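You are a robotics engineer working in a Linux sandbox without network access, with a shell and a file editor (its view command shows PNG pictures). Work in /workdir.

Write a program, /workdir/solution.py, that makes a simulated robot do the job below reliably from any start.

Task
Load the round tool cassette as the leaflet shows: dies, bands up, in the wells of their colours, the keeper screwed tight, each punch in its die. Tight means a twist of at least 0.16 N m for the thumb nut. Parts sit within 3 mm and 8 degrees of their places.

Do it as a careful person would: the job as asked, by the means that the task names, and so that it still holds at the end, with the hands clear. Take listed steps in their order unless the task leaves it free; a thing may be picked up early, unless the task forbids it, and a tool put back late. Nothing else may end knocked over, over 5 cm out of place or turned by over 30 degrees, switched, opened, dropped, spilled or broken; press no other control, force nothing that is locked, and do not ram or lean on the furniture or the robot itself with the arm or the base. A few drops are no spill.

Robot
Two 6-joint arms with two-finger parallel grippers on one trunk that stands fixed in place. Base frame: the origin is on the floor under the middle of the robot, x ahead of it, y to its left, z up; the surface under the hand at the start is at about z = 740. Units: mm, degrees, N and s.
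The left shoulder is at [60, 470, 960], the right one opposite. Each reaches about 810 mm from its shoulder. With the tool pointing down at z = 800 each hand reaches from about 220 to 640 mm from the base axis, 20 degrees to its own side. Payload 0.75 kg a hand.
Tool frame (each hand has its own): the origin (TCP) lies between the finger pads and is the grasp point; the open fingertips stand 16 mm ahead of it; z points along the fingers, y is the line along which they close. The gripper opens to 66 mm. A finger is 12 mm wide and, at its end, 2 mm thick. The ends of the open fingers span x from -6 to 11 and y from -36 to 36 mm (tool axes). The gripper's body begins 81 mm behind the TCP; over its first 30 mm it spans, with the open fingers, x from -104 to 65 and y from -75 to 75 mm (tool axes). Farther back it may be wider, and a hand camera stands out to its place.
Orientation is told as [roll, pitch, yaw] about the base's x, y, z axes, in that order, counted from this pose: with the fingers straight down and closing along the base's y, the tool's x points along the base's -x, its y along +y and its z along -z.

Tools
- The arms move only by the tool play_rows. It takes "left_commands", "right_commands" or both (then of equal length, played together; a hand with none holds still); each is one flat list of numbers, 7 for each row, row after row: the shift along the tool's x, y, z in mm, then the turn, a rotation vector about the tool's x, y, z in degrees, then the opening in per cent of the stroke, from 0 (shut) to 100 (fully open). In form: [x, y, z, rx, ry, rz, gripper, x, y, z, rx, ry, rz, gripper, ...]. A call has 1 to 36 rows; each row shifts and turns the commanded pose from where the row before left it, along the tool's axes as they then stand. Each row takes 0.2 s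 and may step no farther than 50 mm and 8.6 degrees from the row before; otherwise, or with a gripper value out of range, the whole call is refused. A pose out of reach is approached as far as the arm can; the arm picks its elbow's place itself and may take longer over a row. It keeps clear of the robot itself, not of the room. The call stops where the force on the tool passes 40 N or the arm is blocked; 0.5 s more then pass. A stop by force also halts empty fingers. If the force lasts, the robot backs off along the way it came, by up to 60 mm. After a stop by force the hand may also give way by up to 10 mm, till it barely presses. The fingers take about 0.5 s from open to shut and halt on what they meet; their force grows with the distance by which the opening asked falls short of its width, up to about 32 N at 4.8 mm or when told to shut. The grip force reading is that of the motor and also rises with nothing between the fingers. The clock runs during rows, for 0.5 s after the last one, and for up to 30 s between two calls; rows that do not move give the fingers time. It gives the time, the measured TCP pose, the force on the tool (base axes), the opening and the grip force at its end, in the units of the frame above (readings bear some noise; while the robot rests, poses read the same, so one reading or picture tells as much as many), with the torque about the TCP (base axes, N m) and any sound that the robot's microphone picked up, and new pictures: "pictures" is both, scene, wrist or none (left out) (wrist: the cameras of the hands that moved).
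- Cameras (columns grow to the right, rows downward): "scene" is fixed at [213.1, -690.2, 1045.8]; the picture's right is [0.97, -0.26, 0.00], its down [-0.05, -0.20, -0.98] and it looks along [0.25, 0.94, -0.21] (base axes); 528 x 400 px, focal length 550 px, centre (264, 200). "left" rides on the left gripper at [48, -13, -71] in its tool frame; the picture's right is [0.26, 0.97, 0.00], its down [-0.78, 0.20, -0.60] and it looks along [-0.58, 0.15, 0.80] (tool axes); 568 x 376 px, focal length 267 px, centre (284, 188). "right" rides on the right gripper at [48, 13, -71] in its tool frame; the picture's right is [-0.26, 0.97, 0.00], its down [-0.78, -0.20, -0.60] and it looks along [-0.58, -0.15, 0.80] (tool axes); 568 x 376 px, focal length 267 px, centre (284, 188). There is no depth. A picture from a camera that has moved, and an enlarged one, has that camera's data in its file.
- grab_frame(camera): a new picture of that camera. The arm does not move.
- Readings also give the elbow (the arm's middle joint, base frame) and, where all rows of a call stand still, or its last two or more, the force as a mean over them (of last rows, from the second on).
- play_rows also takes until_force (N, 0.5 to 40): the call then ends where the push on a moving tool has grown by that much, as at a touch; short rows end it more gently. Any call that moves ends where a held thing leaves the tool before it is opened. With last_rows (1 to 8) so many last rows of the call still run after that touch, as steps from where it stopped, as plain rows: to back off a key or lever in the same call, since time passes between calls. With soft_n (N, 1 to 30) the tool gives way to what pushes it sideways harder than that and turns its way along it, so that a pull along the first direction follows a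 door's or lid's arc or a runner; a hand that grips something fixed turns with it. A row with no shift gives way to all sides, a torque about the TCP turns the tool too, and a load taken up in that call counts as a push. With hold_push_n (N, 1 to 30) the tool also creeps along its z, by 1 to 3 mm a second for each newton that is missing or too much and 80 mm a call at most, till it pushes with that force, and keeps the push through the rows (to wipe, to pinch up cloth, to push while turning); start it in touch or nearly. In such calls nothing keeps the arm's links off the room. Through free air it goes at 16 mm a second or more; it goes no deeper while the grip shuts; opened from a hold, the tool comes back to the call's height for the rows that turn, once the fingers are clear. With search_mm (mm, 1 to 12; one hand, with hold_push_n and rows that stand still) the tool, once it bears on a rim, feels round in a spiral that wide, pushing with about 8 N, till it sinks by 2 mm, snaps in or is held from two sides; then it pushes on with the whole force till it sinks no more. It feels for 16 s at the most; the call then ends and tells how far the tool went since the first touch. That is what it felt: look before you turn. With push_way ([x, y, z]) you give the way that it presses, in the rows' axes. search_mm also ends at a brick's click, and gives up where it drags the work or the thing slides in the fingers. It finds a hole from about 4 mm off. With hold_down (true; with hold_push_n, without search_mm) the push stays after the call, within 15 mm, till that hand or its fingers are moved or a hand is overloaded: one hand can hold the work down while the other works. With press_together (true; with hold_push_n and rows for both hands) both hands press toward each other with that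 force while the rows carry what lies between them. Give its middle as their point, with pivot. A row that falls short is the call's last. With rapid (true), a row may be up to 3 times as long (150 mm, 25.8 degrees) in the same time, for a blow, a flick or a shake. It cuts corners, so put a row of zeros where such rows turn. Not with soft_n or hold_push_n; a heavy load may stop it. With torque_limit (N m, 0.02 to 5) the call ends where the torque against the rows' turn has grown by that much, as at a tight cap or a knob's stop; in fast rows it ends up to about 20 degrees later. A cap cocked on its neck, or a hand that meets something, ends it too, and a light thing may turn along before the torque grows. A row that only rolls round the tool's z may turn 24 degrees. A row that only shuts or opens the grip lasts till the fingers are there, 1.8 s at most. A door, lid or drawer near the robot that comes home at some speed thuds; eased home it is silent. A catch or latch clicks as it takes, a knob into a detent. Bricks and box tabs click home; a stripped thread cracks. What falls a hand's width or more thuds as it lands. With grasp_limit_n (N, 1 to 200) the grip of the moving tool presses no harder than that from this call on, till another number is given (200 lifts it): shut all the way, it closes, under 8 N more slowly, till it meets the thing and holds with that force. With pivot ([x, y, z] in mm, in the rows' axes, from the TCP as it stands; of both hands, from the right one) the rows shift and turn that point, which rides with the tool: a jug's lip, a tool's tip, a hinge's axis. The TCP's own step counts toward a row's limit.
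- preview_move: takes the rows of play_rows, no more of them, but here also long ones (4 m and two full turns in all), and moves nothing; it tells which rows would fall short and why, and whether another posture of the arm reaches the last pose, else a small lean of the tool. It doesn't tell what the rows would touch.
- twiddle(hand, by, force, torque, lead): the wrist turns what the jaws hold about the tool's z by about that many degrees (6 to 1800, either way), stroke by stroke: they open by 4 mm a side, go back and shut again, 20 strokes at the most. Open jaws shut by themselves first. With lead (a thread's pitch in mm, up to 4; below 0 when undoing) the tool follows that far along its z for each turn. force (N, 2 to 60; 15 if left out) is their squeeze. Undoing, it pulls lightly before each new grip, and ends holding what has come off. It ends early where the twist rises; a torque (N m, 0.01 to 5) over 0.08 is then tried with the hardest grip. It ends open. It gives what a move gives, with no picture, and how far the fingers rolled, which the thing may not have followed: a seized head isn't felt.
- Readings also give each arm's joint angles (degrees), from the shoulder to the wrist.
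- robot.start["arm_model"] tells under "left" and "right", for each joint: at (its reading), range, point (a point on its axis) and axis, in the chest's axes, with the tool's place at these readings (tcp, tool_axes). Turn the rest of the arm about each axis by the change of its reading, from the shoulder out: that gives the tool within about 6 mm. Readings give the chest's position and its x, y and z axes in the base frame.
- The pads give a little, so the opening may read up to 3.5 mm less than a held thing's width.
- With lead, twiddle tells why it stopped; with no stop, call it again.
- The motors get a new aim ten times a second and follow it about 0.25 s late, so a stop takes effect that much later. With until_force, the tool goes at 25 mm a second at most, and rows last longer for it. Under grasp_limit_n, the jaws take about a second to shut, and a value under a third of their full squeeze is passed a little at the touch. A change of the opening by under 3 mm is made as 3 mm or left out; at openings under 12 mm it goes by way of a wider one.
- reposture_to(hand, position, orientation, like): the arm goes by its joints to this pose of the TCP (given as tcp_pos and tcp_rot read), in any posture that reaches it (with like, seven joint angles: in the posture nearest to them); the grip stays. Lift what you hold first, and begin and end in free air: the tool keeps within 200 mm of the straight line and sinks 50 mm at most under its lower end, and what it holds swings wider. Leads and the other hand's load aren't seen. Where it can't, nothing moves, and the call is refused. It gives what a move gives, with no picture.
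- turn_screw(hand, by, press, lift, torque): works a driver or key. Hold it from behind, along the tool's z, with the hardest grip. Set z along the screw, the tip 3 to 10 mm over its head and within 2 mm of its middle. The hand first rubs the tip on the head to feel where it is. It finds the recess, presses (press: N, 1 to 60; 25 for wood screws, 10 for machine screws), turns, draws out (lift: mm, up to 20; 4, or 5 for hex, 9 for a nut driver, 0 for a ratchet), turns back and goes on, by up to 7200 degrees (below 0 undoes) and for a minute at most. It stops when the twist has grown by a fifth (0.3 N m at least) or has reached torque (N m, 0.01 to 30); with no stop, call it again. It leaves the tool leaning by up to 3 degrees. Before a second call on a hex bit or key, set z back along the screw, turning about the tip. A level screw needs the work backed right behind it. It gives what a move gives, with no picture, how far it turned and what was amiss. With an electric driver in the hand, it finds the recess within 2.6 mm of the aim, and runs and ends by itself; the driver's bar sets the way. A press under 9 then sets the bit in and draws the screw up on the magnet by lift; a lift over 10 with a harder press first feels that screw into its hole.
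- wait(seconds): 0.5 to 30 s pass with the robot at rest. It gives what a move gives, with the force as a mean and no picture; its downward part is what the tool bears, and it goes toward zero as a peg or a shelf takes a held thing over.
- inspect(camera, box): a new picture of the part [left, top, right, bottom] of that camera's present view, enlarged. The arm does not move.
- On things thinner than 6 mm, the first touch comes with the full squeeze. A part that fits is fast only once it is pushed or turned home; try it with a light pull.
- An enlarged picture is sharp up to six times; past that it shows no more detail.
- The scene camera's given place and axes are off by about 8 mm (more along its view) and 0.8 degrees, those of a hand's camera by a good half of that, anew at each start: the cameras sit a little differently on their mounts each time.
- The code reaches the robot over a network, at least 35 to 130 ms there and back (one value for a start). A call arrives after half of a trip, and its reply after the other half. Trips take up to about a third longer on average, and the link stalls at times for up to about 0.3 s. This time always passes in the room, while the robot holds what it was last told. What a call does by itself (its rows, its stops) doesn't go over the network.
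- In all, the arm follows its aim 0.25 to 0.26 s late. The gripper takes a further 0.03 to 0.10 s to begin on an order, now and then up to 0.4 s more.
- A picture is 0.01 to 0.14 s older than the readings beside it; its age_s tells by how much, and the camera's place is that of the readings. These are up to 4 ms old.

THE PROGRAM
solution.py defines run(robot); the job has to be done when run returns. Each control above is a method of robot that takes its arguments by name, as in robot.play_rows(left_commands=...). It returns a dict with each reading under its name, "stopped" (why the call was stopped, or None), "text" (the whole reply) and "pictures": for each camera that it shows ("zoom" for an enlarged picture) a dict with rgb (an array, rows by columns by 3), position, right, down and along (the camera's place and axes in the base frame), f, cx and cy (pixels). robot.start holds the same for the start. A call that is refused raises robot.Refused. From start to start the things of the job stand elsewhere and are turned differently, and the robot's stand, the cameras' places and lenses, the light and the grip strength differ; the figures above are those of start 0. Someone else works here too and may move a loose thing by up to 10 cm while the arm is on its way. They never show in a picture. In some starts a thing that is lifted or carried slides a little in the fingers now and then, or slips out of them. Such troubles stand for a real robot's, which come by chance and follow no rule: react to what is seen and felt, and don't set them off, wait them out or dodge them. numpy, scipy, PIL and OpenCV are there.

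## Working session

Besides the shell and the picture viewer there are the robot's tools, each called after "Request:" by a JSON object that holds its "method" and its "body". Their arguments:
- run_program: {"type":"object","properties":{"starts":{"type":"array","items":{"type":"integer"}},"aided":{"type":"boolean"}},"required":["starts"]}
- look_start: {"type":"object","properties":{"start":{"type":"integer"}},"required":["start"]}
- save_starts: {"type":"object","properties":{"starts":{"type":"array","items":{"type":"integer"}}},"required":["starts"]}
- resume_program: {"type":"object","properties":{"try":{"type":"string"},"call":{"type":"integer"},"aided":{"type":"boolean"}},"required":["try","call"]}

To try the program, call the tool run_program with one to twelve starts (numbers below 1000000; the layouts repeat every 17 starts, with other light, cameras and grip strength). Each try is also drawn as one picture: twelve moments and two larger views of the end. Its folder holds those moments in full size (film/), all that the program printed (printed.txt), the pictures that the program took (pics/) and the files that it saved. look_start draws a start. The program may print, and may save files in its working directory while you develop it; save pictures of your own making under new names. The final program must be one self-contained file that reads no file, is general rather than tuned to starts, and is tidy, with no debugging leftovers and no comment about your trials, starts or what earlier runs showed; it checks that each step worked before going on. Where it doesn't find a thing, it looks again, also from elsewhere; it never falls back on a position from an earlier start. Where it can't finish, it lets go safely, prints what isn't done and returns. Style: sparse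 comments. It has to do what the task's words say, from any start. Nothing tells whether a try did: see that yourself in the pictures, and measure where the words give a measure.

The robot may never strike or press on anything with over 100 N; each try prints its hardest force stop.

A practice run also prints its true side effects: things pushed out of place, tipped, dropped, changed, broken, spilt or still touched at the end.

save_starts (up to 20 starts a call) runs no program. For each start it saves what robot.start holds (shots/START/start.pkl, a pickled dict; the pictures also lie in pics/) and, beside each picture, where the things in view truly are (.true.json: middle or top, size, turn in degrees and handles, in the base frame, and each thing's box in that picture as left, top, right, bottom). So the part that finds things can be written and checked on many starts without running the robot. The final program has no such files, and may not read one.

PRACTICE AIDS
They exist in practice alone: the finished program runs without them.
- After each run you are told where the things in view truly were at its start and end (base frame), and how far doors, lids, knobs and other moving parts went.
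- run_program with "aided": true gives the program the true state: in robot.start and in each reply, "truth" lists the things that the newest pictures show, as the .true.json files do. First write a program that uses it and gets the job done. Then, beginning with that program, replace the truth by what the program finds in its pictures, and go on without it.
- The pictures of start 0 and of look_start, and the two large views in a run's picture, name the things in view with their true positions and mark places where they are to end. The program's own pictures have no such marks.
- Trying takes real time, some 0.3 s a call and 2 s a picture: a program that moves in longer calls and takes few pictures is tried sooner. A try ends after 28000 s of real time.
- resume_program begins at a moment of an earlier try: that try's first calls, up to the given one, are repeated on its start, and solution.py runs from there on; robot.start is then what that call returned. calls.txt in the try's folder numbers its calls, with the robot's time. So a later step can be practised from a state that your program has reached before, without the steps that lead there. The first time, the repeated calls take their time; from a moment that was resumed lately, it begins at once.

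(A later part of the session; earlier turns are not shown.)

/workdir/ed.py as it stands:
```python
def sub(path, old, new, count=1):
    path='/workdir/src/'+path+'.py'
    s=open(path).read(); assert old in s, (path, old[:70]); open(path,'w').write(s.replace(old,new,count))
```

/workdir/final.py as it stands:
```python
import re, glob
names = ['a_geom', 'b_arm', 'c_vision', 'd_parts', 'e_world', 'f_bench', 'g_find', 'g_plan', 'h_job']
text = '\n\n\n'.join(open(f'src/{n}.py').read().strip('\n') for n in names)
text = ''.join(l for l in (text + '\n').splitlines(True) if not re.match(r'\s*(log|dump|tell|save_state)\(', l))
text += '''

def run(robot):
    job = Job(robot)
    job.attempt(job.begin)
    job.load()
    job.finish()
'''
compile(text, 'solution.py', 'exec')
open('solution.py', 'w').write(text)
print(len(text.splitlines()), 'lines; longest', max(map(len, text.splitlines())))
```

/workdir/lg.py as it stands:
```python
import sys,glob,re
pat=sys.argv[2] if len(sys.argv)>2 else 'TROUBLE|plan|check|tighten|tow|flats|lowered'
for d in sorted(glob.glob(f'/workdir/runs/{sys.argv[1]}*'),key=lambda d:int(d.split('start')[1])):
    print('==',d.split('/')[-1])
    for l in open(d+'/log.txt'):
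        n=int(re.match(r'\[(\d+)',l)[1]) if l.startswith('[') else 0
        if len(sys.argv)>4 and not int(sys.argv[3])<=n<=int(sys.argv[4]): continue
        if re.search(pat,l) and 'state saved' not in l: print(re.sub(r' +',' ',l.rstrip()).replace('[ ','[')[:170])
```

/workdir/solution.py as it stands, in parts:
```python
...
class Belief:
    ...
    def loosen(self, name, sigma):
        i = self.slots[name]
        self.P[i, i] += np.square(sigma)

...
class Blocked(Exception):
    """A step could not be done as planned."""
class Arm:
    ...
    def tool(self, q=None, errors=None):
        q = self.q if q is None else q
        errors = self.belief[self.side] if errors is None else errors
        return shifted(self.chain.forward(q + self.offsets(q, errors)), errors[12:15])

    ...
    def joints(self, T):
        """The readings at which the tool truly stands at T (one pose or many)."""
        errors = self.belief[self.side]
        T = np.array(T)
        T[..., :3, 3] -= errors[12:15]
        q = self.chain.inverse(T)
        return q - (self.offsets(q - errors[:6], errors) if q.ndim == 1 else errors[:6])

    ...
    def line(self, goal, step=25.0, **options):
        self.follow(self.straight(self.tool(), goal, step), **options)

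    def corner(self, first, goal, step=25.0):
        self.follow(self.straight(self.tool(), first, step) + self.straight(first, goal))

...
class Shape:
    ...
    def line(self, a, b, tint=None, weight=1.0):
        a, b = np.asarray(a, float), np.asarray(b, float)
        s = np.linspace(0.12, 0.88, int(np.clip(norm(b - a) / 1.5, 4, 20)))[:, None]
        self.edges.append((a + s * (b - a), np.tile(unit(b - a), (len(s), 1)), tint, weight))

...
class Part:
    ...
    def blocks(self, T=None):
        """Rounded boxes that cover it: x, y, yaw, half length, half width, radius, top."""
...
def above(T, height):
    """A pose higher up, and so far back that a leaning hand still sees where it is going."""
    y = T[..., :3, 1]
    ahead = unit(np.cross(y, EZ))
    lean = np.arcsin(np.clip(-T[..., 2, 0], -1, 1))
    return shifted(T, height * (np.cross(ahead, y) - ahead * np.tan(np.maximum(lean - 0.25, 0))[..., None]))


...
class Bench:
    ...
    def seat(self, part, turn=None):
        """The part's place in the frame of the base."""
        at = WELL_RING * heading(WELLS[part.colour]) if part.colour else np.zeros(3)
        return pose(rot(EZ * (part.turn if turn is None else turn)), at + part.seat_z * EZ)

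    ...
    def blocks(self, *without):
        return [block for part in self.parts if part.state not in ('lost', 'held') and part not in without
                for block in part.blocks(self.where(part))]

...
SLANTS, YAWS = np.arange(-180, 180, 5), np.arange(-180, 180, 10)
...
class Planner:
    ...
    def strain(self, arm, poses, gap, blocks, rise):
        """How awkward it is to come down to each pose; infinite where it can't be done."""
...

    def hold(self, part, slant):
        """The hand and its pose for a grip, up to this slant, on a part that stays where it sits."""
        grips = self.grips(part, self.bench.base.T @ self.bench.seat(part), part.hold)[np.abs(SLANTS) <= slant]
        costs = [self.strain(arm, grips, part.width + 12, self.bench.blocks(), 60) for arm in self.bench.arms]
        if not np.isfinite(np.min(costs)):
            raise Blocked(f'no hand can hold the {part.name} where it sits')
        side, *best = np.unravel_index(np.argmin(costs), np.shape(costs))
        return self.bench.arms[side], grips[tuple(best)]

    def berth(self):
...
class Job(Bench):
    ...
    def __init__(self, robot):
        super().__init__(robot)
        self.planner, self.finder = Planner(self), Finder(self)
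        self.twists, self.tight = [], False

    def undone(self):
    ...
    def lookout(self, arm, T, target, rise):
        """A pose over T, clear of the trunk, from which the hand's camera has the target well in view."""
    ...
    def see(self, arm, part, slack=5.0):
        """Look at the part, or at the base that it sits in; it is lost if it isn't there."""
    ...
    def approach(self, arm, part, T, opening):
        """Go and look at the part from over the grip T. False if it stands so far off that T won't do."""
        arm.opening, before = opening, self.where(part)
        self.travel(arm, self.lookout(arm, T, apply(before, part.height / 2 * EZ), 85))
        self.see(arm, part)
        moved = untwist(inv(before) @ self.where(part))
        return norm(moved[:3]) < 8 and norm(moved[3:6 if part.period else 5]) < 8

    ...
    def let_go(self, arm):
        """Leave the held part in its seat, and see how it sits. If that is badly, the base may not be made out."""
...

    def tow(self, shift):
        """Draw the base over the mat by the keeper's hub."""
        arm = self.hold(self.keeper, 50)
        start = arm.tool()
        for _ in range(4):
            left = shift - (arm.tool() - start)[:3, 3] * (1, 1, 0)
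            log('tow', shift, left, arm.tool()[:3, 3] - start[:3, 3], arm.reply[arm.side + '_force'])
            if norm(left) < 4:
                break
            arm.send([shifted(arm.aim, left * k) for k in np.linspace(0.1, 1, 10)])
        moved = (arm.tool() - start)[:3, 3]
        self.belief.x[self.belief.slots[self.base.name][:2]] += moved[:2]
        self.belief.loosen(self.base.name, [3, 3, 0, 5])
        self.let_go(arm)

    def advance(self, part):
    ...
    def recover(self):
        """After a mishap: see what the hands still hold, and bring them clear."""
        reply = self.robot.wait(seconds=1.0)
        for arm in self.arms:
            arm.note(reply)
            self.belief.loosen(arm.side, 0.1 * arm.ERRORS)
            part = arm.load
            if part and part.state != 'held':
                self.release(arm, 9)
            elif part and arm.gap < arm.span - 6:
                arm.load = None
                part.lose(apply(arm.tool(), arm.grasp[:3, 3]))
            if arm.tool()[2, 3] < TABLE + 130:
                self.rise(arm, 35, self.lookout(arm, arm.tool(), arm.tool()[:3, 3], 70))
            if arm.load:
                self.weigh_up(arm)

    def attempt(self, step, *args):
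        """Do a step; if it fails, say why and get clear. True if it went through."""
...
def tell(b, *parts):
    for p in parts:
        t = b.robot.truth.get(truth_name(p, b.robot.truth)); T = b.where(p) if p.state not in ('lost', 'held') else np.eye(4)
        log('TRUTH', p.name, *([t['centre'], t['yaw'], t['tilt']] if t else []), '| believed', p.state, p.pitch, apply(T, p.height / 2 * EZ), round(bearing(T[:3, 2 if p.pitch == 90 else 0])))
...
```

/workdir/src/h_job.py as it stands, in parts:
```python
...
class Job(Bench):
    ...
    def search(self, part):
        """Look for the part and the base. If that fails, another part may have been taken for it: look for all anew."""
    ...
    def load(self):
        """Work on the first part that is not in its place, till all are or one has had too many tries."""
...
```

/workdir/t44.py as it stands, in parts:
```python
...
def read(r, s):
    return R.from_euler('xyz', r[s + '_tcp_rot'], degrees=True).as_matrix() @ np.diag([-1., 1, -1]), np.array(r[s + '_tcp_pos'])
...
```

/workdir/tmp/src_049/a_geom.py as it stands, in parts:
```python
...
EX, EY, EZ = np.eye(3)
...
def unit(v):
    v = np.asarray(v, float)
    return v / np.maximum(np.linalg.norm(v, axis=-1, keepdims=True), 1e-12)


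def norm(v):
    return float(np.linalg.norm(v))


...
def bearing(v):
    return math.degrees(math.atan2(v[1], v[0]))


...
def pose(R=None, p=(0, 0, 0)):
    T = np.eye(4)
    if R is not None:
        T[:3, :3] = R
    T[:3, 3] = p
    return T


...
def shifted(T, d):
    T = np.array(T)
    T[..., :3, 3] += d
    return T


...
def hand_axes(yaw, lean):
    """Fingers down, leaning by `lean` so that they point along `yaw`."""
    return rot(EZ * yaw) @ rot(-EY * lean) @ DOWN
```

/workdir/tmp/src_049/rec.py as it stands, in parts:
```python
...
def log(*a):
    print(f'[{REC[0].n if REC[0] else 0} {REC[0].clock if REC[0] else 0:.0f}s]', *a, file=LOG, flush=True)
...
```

View /workdir/tmp/m.png

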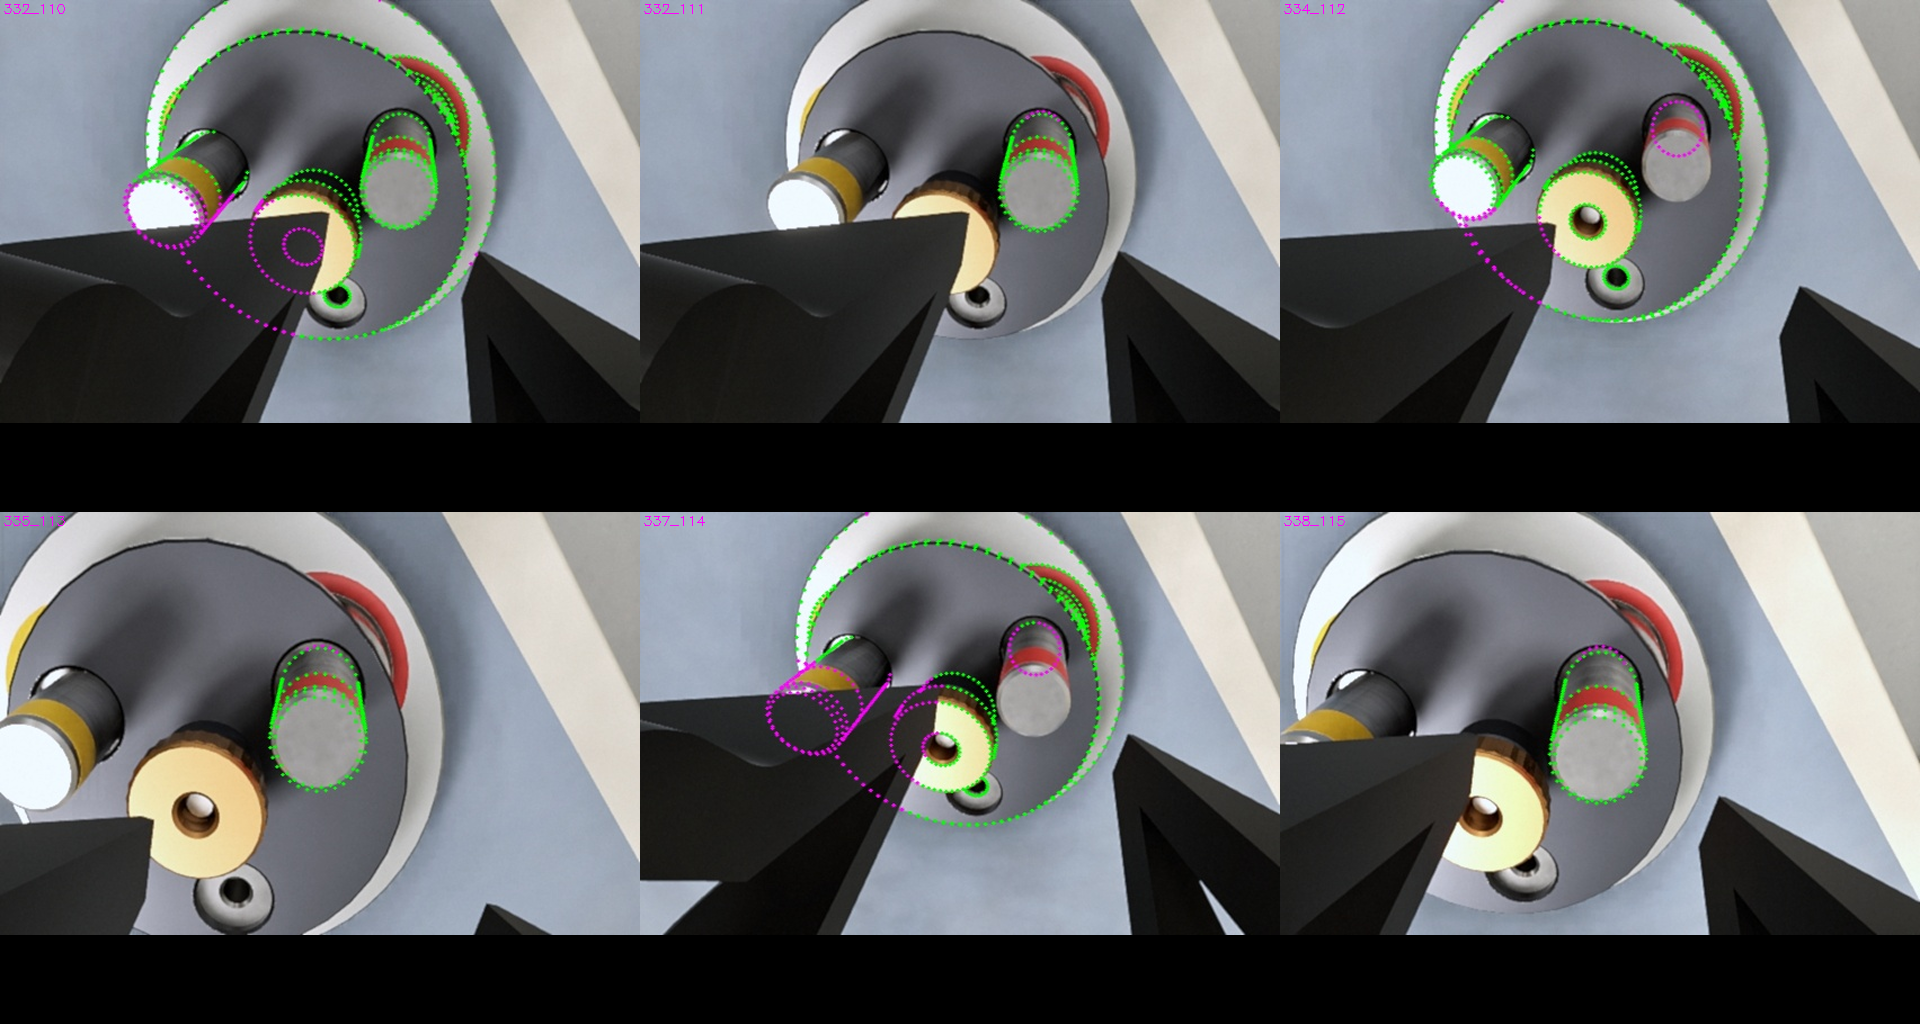

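```bash
cd /workdir && python3 - <<'EOF'
import glob, re, collections, numpy as np
z = collections.defaultdict(list)
for d in sorted(glob.glob('runs/056*') + glob.glob('runs/043*') + glob.glob('runs/050*')):
    for l in open(d + '/log.txt'):
        m = re.search(r'\] held (.*?) \d\.\d', l)
        if m: part = m.group(1).split()[-1]
        m = re.search(r'lowered (-\d+\.\d) \[(.*?)\]', l)
        if m: z[part].append(float(m.group(2).split()[2]))
for p, v in z.items(): print(p, len(v), np.percentile(v, [0, 5, 50, 95, 100]).round(1), np.sort(v)[-6:])
EOF
python3 lg.py 056 'TROUBLE|judge.*False|lowered 2.0' | grep -v "red punch" | cut -c1-140
```

```text
die 76 [-0.3 -0.   0.9  2.8  3.6] [2.65 2.78 2.96 2.97 3.39 3.64]
keeper 31 [-1.  -0.8 -0.1  8.6  9.4] [5.12 5.51 5.62 8.14 9.05 9.36]
punch 90 [-1.1 -0.7  0.   0.8  3.1] [0.75 0.88 1.2  1.47 2.76 3.07]
== 056_start321
[125 148s] TROUBLE left hand: stopped in row 7 (left hand): the held thing left the tool; the commanded pose is now the measured one
[228 287s] lowered 2.0 [-0.63 -0.12 7.77] [-20.2, -31.3, 4.7]
[364 519s] TROUBLE right hand: stopped in row 5 (right hand): the held thing left the tool; the commanded pose is now the measured one
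== 056_start332
[194 244s] lowered 2.0 [-0.09 -0.28 7.68] [-0.5, 0.3, 12.3]
== 056_start356
[192 234s] lowered 2.0 [0.45 0.03 7.57] [3.9, -3.4, 14.7]
== 056_start357
[178 228s] lowered 2.0 [0.23 0.44 7.15] [0.2, -1.7, 13.9]
== 056_start358
[158 204s] lowered 2.0 [-0.16 0.49 7.6 ] [-3.4, 2.0, 11.7]
== 056_start359
[183 207s] lowered 2.0 [0.74 -0.06 6.59] [-6.4, 5.9, 6.3]
== 056_start361
[134 171s] TROUBLE left hand: stopped in row 5 (left hand): the held thing left the tool; the commanded pose is now the measured one
[206 272s] lowered 2.0 [0.95 -0.71 7.66] [-1.8, 1.7, 9.3]
== 056_start362
[186 251s] lowered 2.0 [0.23 -0.51 7.28] [-6.6, 6.5, 6.4]
== 056_start363
[158 211s] lowered 2.0 [0.65 -0.74 8.71] [-1.3, 1.7, 11.4]
[174 229s] lowered 2.0 [0.39 -1.51 10.51] [-0.5, -0.3, 9.8]
[184 238s] lowered 2.0 [0.22 -0.09 7.51] [8.3, -8.0, 11.8]
[292 449s] judge yellow punch [-0.57 0.83 2.83 -0.13 -0.15 0. ] False
== 056_start364
[169 205s] lowered 2.0 [0.52 0.06 6.87] [0.4, 1.1, 12.0]
== 056_start365
[72 89s] TROUBLE left hand: stopped in row 3 (left hand): the held thing left the tool; the commanded pose is now the measured one
[82 100s] TROUBLE the red die is not where it was
[214 276s] lowered 2.0 [1.9 -1.87 8.45] [-13.4, 17.1, 6.8]
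[224 285s] lowered 2.0 [-0.03 -0.32 7.66] [4.2, -5.3, 11.7]
[315 492s] TROUBLE right hand: stopped in row 5 (right hand): the held thing left the tool; the commanded pose is now the measured one
[380 584s] TROUBLE right hand: stopped in row 5 (right hand): the held thing left the tool; the commanded pose is now the measured one
== 056_start2009
[165 213s] lowered 2.0 [0.17 0.18 7.45] [-6.6, 2.0, 11.7]
[254 400s] judge yellow punch [0.56 0.19 3.42 -0.31 -0.49 -0.01] False
```

```bash
cd /workdir && python3 - <<'EOF'
from ed import sub
sub('e_world', "        self.state, self.last, self.doubted = 'lost', None, False\n",
 "        # how far its height may seem off in a picture; a punch is seen nearly end-on, and touch tells more\n"
 "        self.leeway = {'nut': 1.8, 'punch': 8.0}.get(kind, 2.5)\n"
 "        self.state, self.last, self.doubted = 'lost', None, False\n")
sub('f_bench', "abs(off[2]) < (1.8 if part is self.nut else 2.5) and", "abs(off[2]) < part.leeway and")
sub('h_job', "part.drop - 5, 10 - part.drop / 2)", "part.drop - 5, 9 - part.drop / 4)")
EOF
grep -H "\] tow" runs/0[345]*/log.txt | awk -F'[][]' '{print $1, $4}' | sed 's/runs.//; s/.log.txt://' | sort -u | head -40; ls runs/049_start2000; python3 - <<'EOF'
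import glob, json, math
for k in range(17):
    for f in glob.glob(f'/workdir/shots/{k}/pics/*scene*.true.json')[:1]:
        t = json.load(open(f)); t = t if isinstance(t, list) else t.get('things', t)
        b = [x for x in t if 'cassette base' in x['name']]
        if b:
            c = b[0].get('centre') or b[0].get('middle'); print(k, c, round(min(math.hypot(c[0] - 60, c[1] - s * 470) for s in (1, -1))))
EOF
```

```text
032_start115 -49.79  41.78   0.  
032_start124 -22.98  19.28   0.  
032_start132 -49.79  41.78   0.  
033_start200 -45.96  38.57   0.  
033_start209 -22.98  19.28   0.  
038_start302 -45.96  38.57   0.  
039_start311 -22.98  19.28   0.  
039_start328 -22.98  19.28   0.  
040_start336 -49.79  41.78   0.  
043_start345 -22.98  19.28   0.  
056_start362 -22.98  19.28   0.  
calls.txt
film
film.png
pics
printed.txt
solution.py
0 [383.0, 162.0, 769.0] 446
1 [362.0, 151.0, 769.0] 439
2 [433.0, 126.0, 769.0] 507
3 [484.0, 333.0, 769.0] 446
4 [401.0, 104.0, 769.0] 500
5 [490.0, 58.0, 769.0] 596
6 [475.0, 77.0, 769.0] 572
7 [378.0, 126.0, 769.0] 468
8 [383.0, 29.0, 769.0] 547
9 [350.0, -37.0, 769.0] 521
10 [349.0, 143.0, 769.0] 436
11 [443.0, 100.0, 769.0] 533
12 [521.0, 158.0, 769.0] 557
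13 [555.0, 68.0, 769.0] 638
14 [430.0, 64.0, 769.0] 549
15 [370.0, 25.0, 769.0] 542
16 [361.0, 120.0, 769.0] 462
```

View /workdir/runs/049_start2002/film.png

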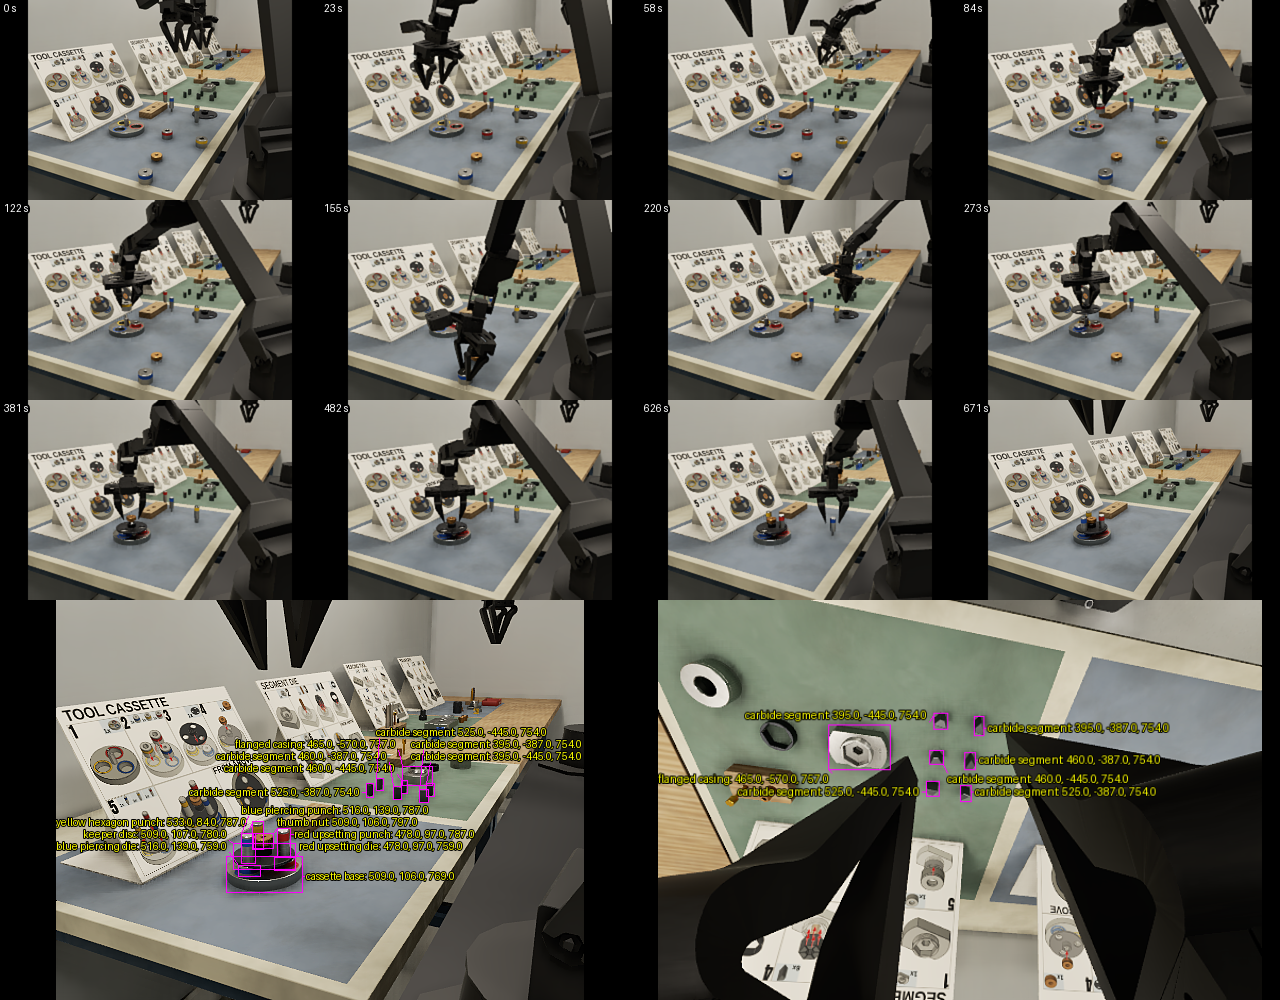

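```bash
cd /workdir && cat runs/049_start2002/printed.txt; ls runs/049_start2002/film; python3 lg.py 040_start336 'tow|TRUTH base|plan' | cut -c1-150
```

```text
right hand: stopped in row 5 (right hand): the held thing left the tool; the commanded pose is now the measured one
The wrist reads a twist of 0.32 N m at the nut.
The cassette is loaded.
00_0s.png
01_23s.png
02_58s.png
03_84s.png
04_122s.png
05_155s.png
06_220s.png
07_273s.png
08_381s.png
09_482s.png
10_626s.png
11_671s.png
== 040_start336
[56 64s] TRUTH base [555.0, 68.0, 769.0] 110.0 0 | believed loose 0 [543.4 68.39 768.77] 110
[56 64s] plan red die left cost 1.0 lean 15 yaw -51 open 56.0 rest None
[64 76s] TRUTH base [555.0, 68.0, 769.0] 110.0 0 | believed loose 0 [544.77 66.7 769.07] 111
[80 95s] TRUTH base [555.0, 68.0, 769.0] 110.0 0 | believed loose 0 [542.83 68.2 769.23] 111
[80 95s] plan yellow die left cost 4.2 lean 25 yaw -168 open 56.0 rest None
[89 110s] TRUTH base [555.0, 68.0, 769.0] 110.0 0 | believed loose 0 [544.38 67.89 769.48] 110
[102 127s] TRUTH base [555.0, 68.0, 769.0] 110.0 0 | believed loose 0 [545.19 67.5 769.59] 110
[102 127s] plan blue die left cost 2.0 lean 15 yaw 53 open 56.0 rest None
[110 139s] TRUTH base [555.0, 68.0, 769.0] 110.0 0 | believed loose 0 [544.91 67.39 769.6 ] 110
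[123 154s] TRUTH base [555.0, 68.0, 769.0] 110.0 0 | believed loose 0 [545.18 67.42 769.67] 110
[123 154s] plan keeper right cost 4.5 lean 5 yaw 47 open 48.0 rest (array([360., 30., 740.]), 0)
[140 182s] TRUTH base [555.0, 68.0, 769.0] 110.0 0 | believed loose 0 [545.18 67.42 769.67] 110
[140 182s] plan keeper left cost 3.1 lean 15 yaw -80 open 48.0 rest None
[149 198s] TRUTH base [555.0, 68.0, 769.0] 110.0 0 | believed loose 0 [545.96 69.18 769.96] 110
[164 218s] TRUTH base [555.0, 68.0, 769.0] 110.0 0 | believed loose 0 [546.13 69.02 770. ] 110
[170 225s] tow [-49.79 41.78 0. ] [-49.79 41.78 0. ] [0. 0. 0.] [-0.7, -1.4, 4.4]
[171 227s] tow [-49.79 41.78 0. ] [-4.82 4.55 0. ] [-44.98 37.23 -0.72] [19.4, -17.3, -0.1]
[172 230s] tow [-49.79 41.78 0. ] [-0.03 0.43 0. ] [-49.77 41.35 -0.89] [18.8, -18.0, -0.8]
[176 234s] TRUTH base [508.0, 108.0, 769.0] 108.0 0 | believed loose 0 [498.31 108.95 770.08] 109
[176 234s] plan nut left cost 0.5 lean 0 yaw -42 open 52.0 rest None
[184 244s] TRUTH base [508.0, 108.0, 769.0] 108.0 0 | believed loose 0 [498.14 108.96 770.09] 109
[216 283s] TRUTH base [511.0, 106.0, 769.0] 108.0 0 | believed loose 0 [497.98 108.89 769.97] 109
[222 302s] TRUTH base [511.0, 106.0, 769.0] 108.0 0 | believed loose 0 [497.98 108.89 769.97] 109
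[231 323s] TRUTH base [510.0, 106.0, 769.0] 107.0 0 | believed loose 0 [497.98 108.89 769.97] 109
[240 347s] TRUTH base [510.0, 106.0, 769.0] 107.0 0 | believed loose 0 [497.98 108.89 769.97] 109
[247 368s] TRUTH base [510.0, 106.0, 769.0] 107.0 0 | believed loose 0 [497.98 108.89 769.97] 109
[260 396s] TRUTH base [508.0, 108.0, 769.0] 106.0 0 | believed loose 0 [497.98 108.89 769.97] 109
[274 432s] TRUTH base [508.0, 108.0, 769.0] 106.0 0 | believed loose 0 [497.98 108.89 769.97] 109
[288 452s] TRUTH base [508.0, 109.0, 769.0] 106.0 0 | believed loose 0 [498.29 109.41 770.02] 106
[288 452s] plan yellow punch left cost 3.0 lean 20 yaw -65 open 40.0 rest None
[298 466s] TRUTH base [508.0, 109.0, 769.0] 106.0 0 | believed loose 0 [498.16 109.35 770.21] 106
[314 483s] TRUTH base [508.0, 108.0, 769.0] 106.0 0 | believed loose 0 [498.21 108.93 770.17] 106
[314 483s] plan red punch right cost 7.3 lean 20 yaw 44 open 40.0 rest (array([330., 15., 740.]), 0)
[331 512s] TRUTH base [508.0, 108.0, 769.0] 106.0 0 | believed loose 0 [498.48 109.2 770.17] 106
[331 512s] plan red punch left cost 0.1 lean 0 yaw -60 open 40.0 rest None
[340 529s] TRUTH base [508.0, 108.0, 769.0] 106.0 0 | believed loose 0 [498.56 109.31 770.11] 106
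[357 548s] TRUTH base [508.0, 108.0, 769.0] 106.0 0 | believed loose 0 [498.55 109.15 770.09] 106
[357 548s] plan blue punch right cost 6.2 lean 0 yaw 38 open 40.0 rest (array([330., 15., 740.]), 0)
[374 575s] TRUTH base [508.0, 108.0, 769.0] 106.0 0 | believed loose 0 [498.61 109.32 770.1 ] 106
[374 575s] plan blue punch left cost 0.2 lean 0 yaw -60 open 40.0 rest None
[384 593s] TRUTH base [508.0, 108.0, 769.0] 106.0 0 | believed loose 0 [498.6 109.26 770.15] 106
[399 610s] TRUTH base [508.0, 108.0, 769.0] 106.0 0 | believed loose 0 [498.59 109.16 770.2 ] 106
```

```bash
cd /workdir && python3 - <<'EOF'
from ed import sub
sub('g_plan', '''    def hold(self, part, slant):
        """The hand and its pose for a grip, up to this slant, on a part that stays where it sits."""
        grips = self.grips(part, self.bench.base.T @ self.bench.seat(part), part.hold)[np.abs(SLANTS) <= slant]
        costs = [self.strain(arm, grips, part.width + 12, self.bench.blocks(), 60) for arm in self.bench.arms]
        if not np.isfinite(np.min(costs)):
            raise Blocked(f'no hand can hold the {part.name} where it sits')
        side, *best = np.unravel_index(np.argmin(costs), np.shape(costs))
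        return self.bench.arms[side], grips[tuple(best)]
''', '''    def easiest(self, part, poses, opening):
        costs = [self.strain(arm, poses, opening, self.bench.blocks(), 60) for arm in self.bench.arms]
        if not np.isfinite(np.min(costs)):
            raise Blocked(f'no hand can get at the {part.name} where it sits')
        side, *best = np.unravel_index(np.argmin(costs), np.shape(costs))
        return self.bench.arms[side], poses[tuple(best)]

    def hold(self, part, slant):
        """The hand and its pose for a grip, up to this slant, on a part that stays where it sits."""
        grips = self.grips(part, self.bench.base.T @ self.bench.seat(part), part.hold)[np.abs(SLANTS) <= slant]
        return self.easiest(part, grips, part.width + 12)

    def behind(self, way, opening):
        """The hand and its pose with the fingertips just off the base's rim, for a push this way."""
        base = self.bench.base
        tips = base.T[:3, 3] - (base.radius + 7) * way + 10 * EZ
        axes = [hand_axes(bearing(way), lean) for lean in range(15, 61, 5)]
        return self.easiest(base, np.array([pose(R, tips - 15 * R[:, 2]) for R in axes]), opening)
''')
sub('h_job', "        self.twists, self.tight = [], False\n", "        self.twists, self.tight, self.towed = [], False, np.zeros(3)\n")
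sub('h_job', '''    def tow(self, shift):
''', '''    def base_slid(self, shift):
        self.towed = self.towed + shift * (1, 1, 0)
        self.belief.x[self.belief.slots[self.base.name][:2]] += shift[:2]
        self.belief.loosen(self.base.name, [3, 3, 0, 5])

    def tow(self, shift):
''')
sub('h_job', '''        moved = (arm.tool() - start)[:3, 3]
        self.belief.x[self.belief.slots[self.base.name][:2]] += moved[:2]
        self.belief.loosen(self.base.name, [3, 3, 0, 5])
        self.let_go(arm)
''', '''        self.base_slid((arm.tool() - start)[:3, 3])
        self.let_go(arm)

    def push_back(self):
        """Slide the base by its rim most of the way back to where it was towed from."""
        way, opening = -unit(self.towed), 40.0
        arm, T = self.planner.behind(way, opening)
        if not self.approach(arm, self.base, T, opening):
            raise Blocked('the base has moved')
        arm.line(above(T, 30))
        arm.line(T, 12)
        arm.line(shifted(T, (norm(self.towed) - 5) * way), 6, learn=False)
        log('pushed', self.towed, (arm.tool() - T)[:3, 3], arm.reply[arm.side + '_force'], T[:3, 2])
        self.base_slid((arm.tool() - T)[:3, 3] - 9 * way)
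        arm.corner(shifted(arm.tool(), -20 * way), self.lookout(arm, T, self.base.middle, 85), 12)
        self.see(arm, self.base)
        tell(self, *self.parts)
''')
sub('h_job', '''        for arm in self.arms:
            self.attempt(self.park, arm)
''', '''        for _ in range(2):
            if norm(self.towed) > 38 and self.base.state != 'lost':
                self.attempt(self.push_back)
        for arm in self.arms:
            self.attempt(self.park, arm)
''')
EOF
grep -n "def hand_axes" -A8 src/a_geom.py; ./build.sh; cat > t45.py <<'EOF'
import os, pickle, numpy as np
src = open('/workdir/solution.py').read(); os.chdir('/workdir/tmp/rp')
g = {}; exec(compile(src, 'sol', 'exec'), g)
class R:
    start = None; n = 0; truth = {}; Refused = Exception
job = g['load_state'](R(), '/workdir/runs/040_start336/state_399.pkl')
print([(p.name, p.state) for p in job.parts], job.wall)
for a in (-70, -40, -10, 20):
    way = g['heading'](a)
    try:
        arm, T = job.planner.behind(way, 40.0)
        print(a, arm.side, T[:3, 3], T[:3, 2], job.planner.strain(arm, T[None], 40, job.blocks(), 60), arm.joints(T), arm.joints(g['shifted'](T, 60 * way)), g['clearance'](T, g['hand_skin'](40), job.blocks(), job.wall).min())
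    except Exception as e: print(a, e)
EOF
python3 t45.py
```

```text
86:def hand_axes(yaw, lean):
87-    """Fingers down, leaning by `lean` so that they point along `yaw`."""
88-    return rot(EZ * yaw) @ rot(-EY * lean) @ DOWN
89-
90-
[('base', 'loose'), ('stand', 'loose'), ('red die', 'seated'), ('yellow die', 'seated'), ('blue die', 'seated'), ('keeper', 'seated'), ('nut', 'seated'), ('yellow punch', 'seated'), ('red punch', 'seated'), ('blue punch', 'seated')] 570.0
-70 left [474.35 175.76 765.69] [ 0.09 -0.24 -0.97] [0.51] [-31.79  50.64  79.89 -15.2   34.79  50.17] [-35.92  58.41  64.16 -12.08  41.81  42.66] 5.9613113
-40 left [444.29 154.72 765.69] [ 0.2  -0.17 -0.97] [0.48] [-39.31  47.64  85.98  -0.79  27.66   2.3 ] [-39.4   56.74  67.55  -0.69  37.02   2.12] 5.9613037
-10 left [428.78 121.46 765.69] [ 0.25 -0.04 -0.97] [0.48] [-46.91  50.43  80.31  14.    34.34 -46.01] [-42.89  58.29  64.39  10.87  41.5  -38.61] 5.961296
20 left [431.98  84.91 765.69] [ 0.24  0.09 -0.97] [0.76] [-51.25  58.67  63.6   17.04  50.37 -79.65] [-45.2   62.93  54.99  15.77  53.02 -72.04] 5.961296
```

Request:
{"method": "run_program", "body": {"starts": [2009,370,387,404,347], "aided": true}}

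```text
start 2009: the program ran to its end; ended at 565 s after 346 calls; force stops 0; side effects: none; picture: runs/057_start2009/film.png
truly, at the start (base frame, mm): cassette base middle [484.0, 333.0, 769.0], turned 0.0 degrees; red upsetting die middle [301.0, 233.0, 753.0], turned -171.0 degrees; red upsetting punch middle [505.0, -184.0, 771.0], turned 100.0 degrees; yellow hexagon die middle [336.0, 141.0, 753.0], turned 47.0 degrees; yellow hexagon punch middle [426.0, 191.0, 771.0], turned -128.0 degrees; blue piercing die middle [486.0, 127.0, 753.0], turned -72.0 degrees; blue piercing punch middle [422.0, -117.0, 771.0], turned -150.0 degrees; keeper disc middle [452.0, 5.0, 748.0], turned -75.0 degrees; thumb nut middle [559.0, 148.0, 748.0], turned 147.0 degrees; carbide segment middle [395.0, -287.0, 754.0], turned 110.0 degrees; carbide segment middle [460.0, -287.0, 754.0], turned -110.0 degrees; punch stand middle [560.0, -35.0, 752.0], turned -90.0 degrees; carbide segment middle [395.0, -345.0, 754.0], turned -10.0 degrees
truly, at the end (base frame, mm): cassette base middle [483.0, 333.0, 769.0], turned -2.0 degrees; red upsetting die middle [484.0, 366.0, 759.0], turned 171.0 degrees; red upsetting punch middle [484.0, 366.0, 787.0], turned 130.0 degrees; yellow hexagon die middle [454.0, 317.0, 759.0], turned 88.0 degrees; yellow hexagon punch middle [454.0, 317.0, 787.0], turned -93.0 degrees; blue piercing die middle [511.0, 315.0, 759.0], turned -84.0 degrees; blue piercing punch middle [512.0, 315.0, 787.0], turned -98.0 degrees; keeper disc middle [483.0, 333.0, 780.0], turned -2.0 degrees; thumb nut middle [483.0, 333.0, 797.0], turned -47.0 degrees; carbide segment middle [395.0, -345.0, 754.0], turned -10.0 degrees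; carbide segment middle [395.0, -287.0, 754.0], turned 110.0 degrees; flanged casing middle [465.0, -470.0, 757.0], turned -90.0 degrees; carbide segment middle [460.0, -345.0, 754.0], turned 10.0 degrees; clamp ring middle [465.0, -595.0, 748.0], turned -70.0 degrees; carbide segment middle [525.0, -345.0, 754.0], turned 175.0 degrees
The wrist reads a twist of 0.31 N m at the nut.
The cassette is loaded.

start 370: the program ran to its end; ended at 737 s after 465 calls; force stops 0; side effects: none; picture: runs/057_start370/film.png
truly, at the start (base frame, mm): cassette base middle [555.0, 68.0, 769.0], turned 110.0 degrees; red upsetting die middle [406.0, 63.0, 753.0], turned -155.0 degrees; red upsetting punch middle [565.0, -253.0, 771.0], turned -66.0 degrees; yellow hexagon die middle [290.0, 74.0, 753.0], turned 132.0 degrees; yellow hexagon punch middle [367.0, -102.0, 771.0], turned -19.0 degrees; blue piercing die middle [350.0, 300.0, 753.0], turned -161.0 degrees; blue piercing punch middle [498.0, -173.0, 771.0], turned -111.0 degrees; keeper disc middle [366.0, -192.0, 748.0], turned -173.0 degrees; thumb nut middle [372.0, 202.0, 748.0], turned 122.0 degrees; carbide segment middle [395.0, -387.0, 754.0], turned 110.0 degrees; punch stand middle [560.0, -135.0, 752.0], turned -90.0 degrees
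truly, at the end (base frame, mm): cassette base middle [539.0, 80.0, 769.0], turned 104.0 degrees; red upsetting die middle [507.0, 72.0, 759.0], turned -146.0 degrees; red upsetting punch middle [507.0, 72.0, 787.0], turned -13.0 degrees; yellow hexagon die middle [562.0, 56.0, 759.0], turned -106.0 degrees; yellow hexagon punch middle [562.0, 56.0, 787.0], turned 14.0 degrees; blue piercing die middle [548.0, 112.0, 759.0], turned 95.0 degrees; blue piercing punch middle [548.0, 112.0, 787.0], turned -100.0 degrees; keeper disc middle [539.0, 80.0, 780.0], turned 105.0 degrees; thumb nut middle [539.0, 80.0, 797.0], turned 133.0 degrees; carbide segment middle [395.0, -445.0, 754.0], turned -10.0 degrees; carbide segment middle [395.0, -387.0, 754.0], turned 110.0 degrees; carbide segment middle [460.0, -445.0, 754.0], turned 10.0 degrees; carbide segment middle [460.0, -387.0, 754.0], turned -110.0 degrees; flanged casing middle [465.0, -570.0, 757.0], turned -90.0 degrees; carbide segment middle [525.0, -445.0, 754.0], turned 175.0 degrees; carbide segment middle [525.0, -387.0, 754.0], turned 40.0 degrees
left hand: stopped in row 10 (left hand): the held thing left the tool; the commanded pose is now the measured one
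The wrist reads a twist of 0.29 N m at the nut.
left hand: stopped in row 5 (left hand): the held thing left the tool; the commanded pose is now the measured one
right hand: stopped in row 5 (right hand): the held thing left the tool; the commanded pose is now the measured one
The cassette is loaded.

start 387: the program ran to its end; ended at 624 s after 399 calls; force stops 0; side effects: none; picture: runs/057_start387/film.png
truly, at the start (base frame, mm): cassette base middle [555.0, 68.0, 769.0], turned 110.0 degrees; red upsetting die middle [406.0, 63.0, 753.0], turned -155.0 degrees; red upsetting punch middle [565.0, -253.0, 771.0], turned -66.0 degrees; yellow hexagon die middle [290.0, 74.0, 753.0], turned 132.0 degrees; yellow hexagon punch middle [367.0, -102.0, 771.0], turned -19.0 degrees; blue piercing die middle [350.0, 300.0, 753.0], turned -161.0 degrees; blue piercing punch middle [498.0, -173.0, 771.0], turned -111.0 degrees; keeper disc middle [366.0, -192.0, 748.0], turned -173.0 degrees; thumb nut middle [372.0, 202.0, 748.0], turned 122.0 degrees; punch stand middle [560.0, -135.0, 752.0], turned -90.0 degrees; carbide segment middle [395.0, -387.0, 754.0], turned 110.0 degrees; carbide segment middle [460.0, -387.0, 754.0], turned -110.0 degrees; carbide segment middle [395.0, -445.0, 754.0], turned -10.0 degrees; carbide segment middle [525.0, -387.0, 754.0], turned 40.0 degrees; carbide segment middle [460.0, -445.0, 754.0], turned 10.0 degrees
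truly, at the end (base frame, mm): cassette base middle [538.0, 83.0, 769.0], turned 105.0 degrees; red upsetting die middle [506.0, 75.0, 759.0], turned -133.0 degrees; red upsetting punch middle [506.0, 75.0, 787.0], turned -9.0 degrees; yellow hexagon die middle [561.0, 60.0, 759.0], turned -105.0 degrees; yellow hexagon punch middle [561.0, 60.0, 787.0], turned 15.0 degrees; blue piercing die middle [546.0, 115.0, 759.0], turned 97.0 degrees; blue piercing punch middle [546.0, 115.0, 787.0], turned -113.0 degrees; keeper disc middle [538.0, 84.0, 780.0], turned -135.0 degrees; thumb nut middle [538.0, 83.0, 797.0], turned 130.0 degrees; carbide segment middle [395.0, -445.0, 754.0], turned -10.0 degrees; carbide segment middle [395.0, -387.0, 754.0], turned 110.0 degrees; carbide segment middle [460.0, -445.0, 754.0], turned 10.0 degrees; carbide segment middle [460.0, -387.0, 754.0], turned -110.0 degrees; flanged casing middle [465.0, -570.0, 757.0], turned -90.0 degrees; carbide segment middle [525.0, -445.0, 754.0], turned 175.0 degrees; carbide segment middle [525.0, -387.0, 754.0], turned 40.0 degrees
The wrist reads a twist of 0.31 N m at the nut.
The cassette is loaded.

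start 404: the program ran to its end; ended at 613 s after 394 calls; force stops 0; side effects: none; picture: runs/057_start404/film.png
truly, at the start (base frame, mm): cassette base middle [555.0, 68.0, 769.0], turned 110.0 degrees; red upsetting die middle [406.0, 63.0, 753.0], turned -155.0 degrees; red upsetting punch middle [565.0, -253.0, 771.0], turned -66.0 degrees; yellow hexagon die middle [290.0, 74.0, 753.0], turned 132.0 degrees; yellow hexagon punch middle [367.0, -102.0, 771.0], turned -19.0 degrees; blue piercing die middle [350.0, 300.0, 753.0], turned -161.0 degrees; blue piercing punch middle [498.0, -173.0, 771.0], turned -111.0 degrees; keeper disc middle [366.0, -192.0, 748.0], turned -173.0 degrees; thumb nut middle [372.0, 202.0, 748.0], turned 122.0 degrees; carbide segment middle [395.0, -387.0, 754.0], turned 110.0 degrees; carbide segment middle [460.0, -387.0, 754.0], turned -110.0 degrees; punch stand middle [560.0, -135.0, 752.0], turned -90.0 degrees; carbide segment middle [525.0, -387.0, 754.0], turned 40.0 degrees; carbide segment middle [395.0, -445.0, 754.0], turned -10.0 degrees; carbide segment middle [460.0, -445.0, 754.0], turned 10.0 degrees; leaflet middle [750.0, 7.0, 873.0], turned -92.0 degrees
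truly, at the end (base frame, mm): cassette base middle [542.0, 80.0, 769.0], turned 109.0 degrees; red upsetting die middle [510.0, 70.0, 759.0], turned -124.0 degrees; red upsetting punch middle [510.0, 70.0, 787.0], turned -12.0 degrees; yellow hexagon die middle [566.0, 59.0, 759.0], turned -101.0 degrees; yellow hexagon punch middle [566.0, 59.0, 787.0], turned 19.0 degrees; blue piercing die middle [548.0, 113.0, 759.0], turned 94.0 degrees; blue piercing punch middle [547.0, 113.0, 787.0], turned -108.0 degrees; keeper disc middle [541.0, 80.0, 780.0], turned -131.0 degrees; thumb nut middle [542.0, 80.0, 797.0], turned 169.0 degrees; carbide segment middle [395.0, -445.0, 754.0], turned -10.0 degrees; carbide segment middle [395.0, -387.0, 754.0], turned 110.0 degrees; carbide segment middle [460.0, -445.0, 754.0], turned 10.0 degrees; carbide segment middle [460.0, -387.0, 754.0], turned -110.0 degrees; flanged casing middle [465.0, -570.0, 757.0], turned -90.0 degrees; carbide segment middle [525.0, -445.0, 754.0], turned 175.0 degrees; carbide segment middle [525.0, -387.0, 754.0], turned 40.0 degrees
The wrist reads a twist of 0.33 N m at the nut.
The cassette is loaded.

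start 347: the program ran to its end; ended at 451 s after 294 calls; force stops 0; side effects: none; picture: runs/057_start347/film.png
truly, at the start (base frame, mm): cassette base middle [378.0, 126.0, 769.0], turned -100.0 degrees; red upsetting die middle [318.0, 356.0, 753.0], turned -41.0 degrees; red upsetting punch middle [530.0, 166.0, 771.0], turned 178.0 degrees; yellow hexagon die middle [396.0, 297.0, 753.0], turned -2.0 degrees; yellow hexagon punch middle [531.0, 113.0, 771.0], turned -125.0 degrees; blue piercing die middle [503.0, 328.0, 753.0], turned -164.0 degrees; blue piercing punch middle [257.0, -130.0, 771.0], turned -76.0 degrees; keeper disc middle [392.0, -38.0, 748.0], turned -1.0 degrees; thumb nut middle [286.0, -7.0, 748.0], turned -115.0 degrees; punch stand middle [510.0, -35.0, 752.0], turned -90.0 degrees; carbide segment middle [345.0, -287.0, 754.0], turned 110.0 degrees; carbide segment middle [410.0, -287.0, 754.0], turned -110.0 degrees; carbide segment middle [345.0, -345.0, 754.0], turned -10.0 degrees; carbide segment middle [475.0, -287.0, 754.0], turned 40.0 degrees; carbide segment middle [410.0, -345.0, 754.0], turned 10.0 degrees; leaflet middle [752.0, 95.0, 873.0], turned -103.0 degrees
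truly, at the end (base frame, mm): cassette base middle [377.0, 126.0, 769.0], turned -100.0 degrees; red upsetting die middle [410.0, 121.0, 759.0], turned -87.0 degrees; red upsetting punch middle [410.0, 121.0, 787.0], turned -167.0 degrees; yellow hexagon die middle [366.0, 157.0, 759.0], turned -10.0 degrees; yellow hexagon punch middle [366.0, 157.0, 787.0], turned -130.0 degrees; blue piercing die middle [357.0, 101.0, 759.0], turned 150.0 degrees; blue piercing punch middle [357.0, 101.0, 787.0], turned -155.0 degrees; keeper disc middle [378.0, 126.0, 780.0], turned 20.0 degrees; thumb nut middle [377.0, 126.0, 797.0], turned -96.0 degrees; carbide segment middle [345.0, -345.0, 754.0], turned -10.0 degrees; flanged casing middle [415.0, -470.0, 757.0], turned -90.0 degrees; carbide segment middle [410.0, -345.0, 754.0], turned 10.0 degrees; carbide segment middle [345.0, -287.0, 754.0], turned 110.0 degrees; carbide segment middle [410.0, -287.0, 754.0], turned -110.0 degrees; clamp ring middle [415.0, -595.0, 748.0], turned -70.0 degrees; carbide segment middle [475.0, -345.0, 754.0], turned 175.0 degrees
the red die is not where it was
The wrist reads a twist of 0.32 N m at the nut.
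The cassette is loaded.
```

```bash
cd /workdir && python3 final.py && wc solution.py && python3 -m py_compile solution.py && grep -nE "\blog\(|\btell\(|\bdump\(|save_state|truth|open\(|pickle|import " solution.py | head -40; ls; ls tmp | tail -20
```

```text
1984 lines; longest 132
 1984 12547 97781 solution.py
2:import itertools
3:import math
5:import cv2
6:import numpy as np
7:from scipy.spatial import ConvexHull
8:from scipy.spatial.transform import Rotation
__pycache__
build.sh
dev.py
e60.py
e61.py
ed.py
exp.py
exp1.py
exp2.py
exp3.py
exp4.py
final.py
fits.py
lg.py
mont.py
pics
plot.py
replay.py
rp.py
runs
shots
solution.py
src
start0
sv.py
t1.py
t10.py
t11.py
t12.py
t13.py
t14.py
t15.py
t16.py
t17.py
t18.py
t19.py
t2.py
t20.py
t21.py
t22.py
t23.py
t24.py
t25.py
t26.py
t27.py
t28.py
t3.py
t30.py
t31.py
t32.py
t33.py
t34.py
t35.py
t36.py
t37.py
t38.py
t39.py
t4.py
t40.py
t41.py
t42.py
t43.py
t44.py
t45.py
t5.py
t50.py
t51.py
t52.py
t53.py
t54.py
t55.py
t56.py
t57.py
t58.py
t59.py
t6.py
t7.py
t8.py
t9.py
tmp
m.png
m2.png
mat.pkl
n.png
p_new1.txt
p_new2.txt
p_old1.txt
p_old2.txt
probe.npy
rep.py
rp
sol_tmp.py
solution_017.py
src_025
src_031
src_034
src_040
src_049
src_v1
src_v2
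```

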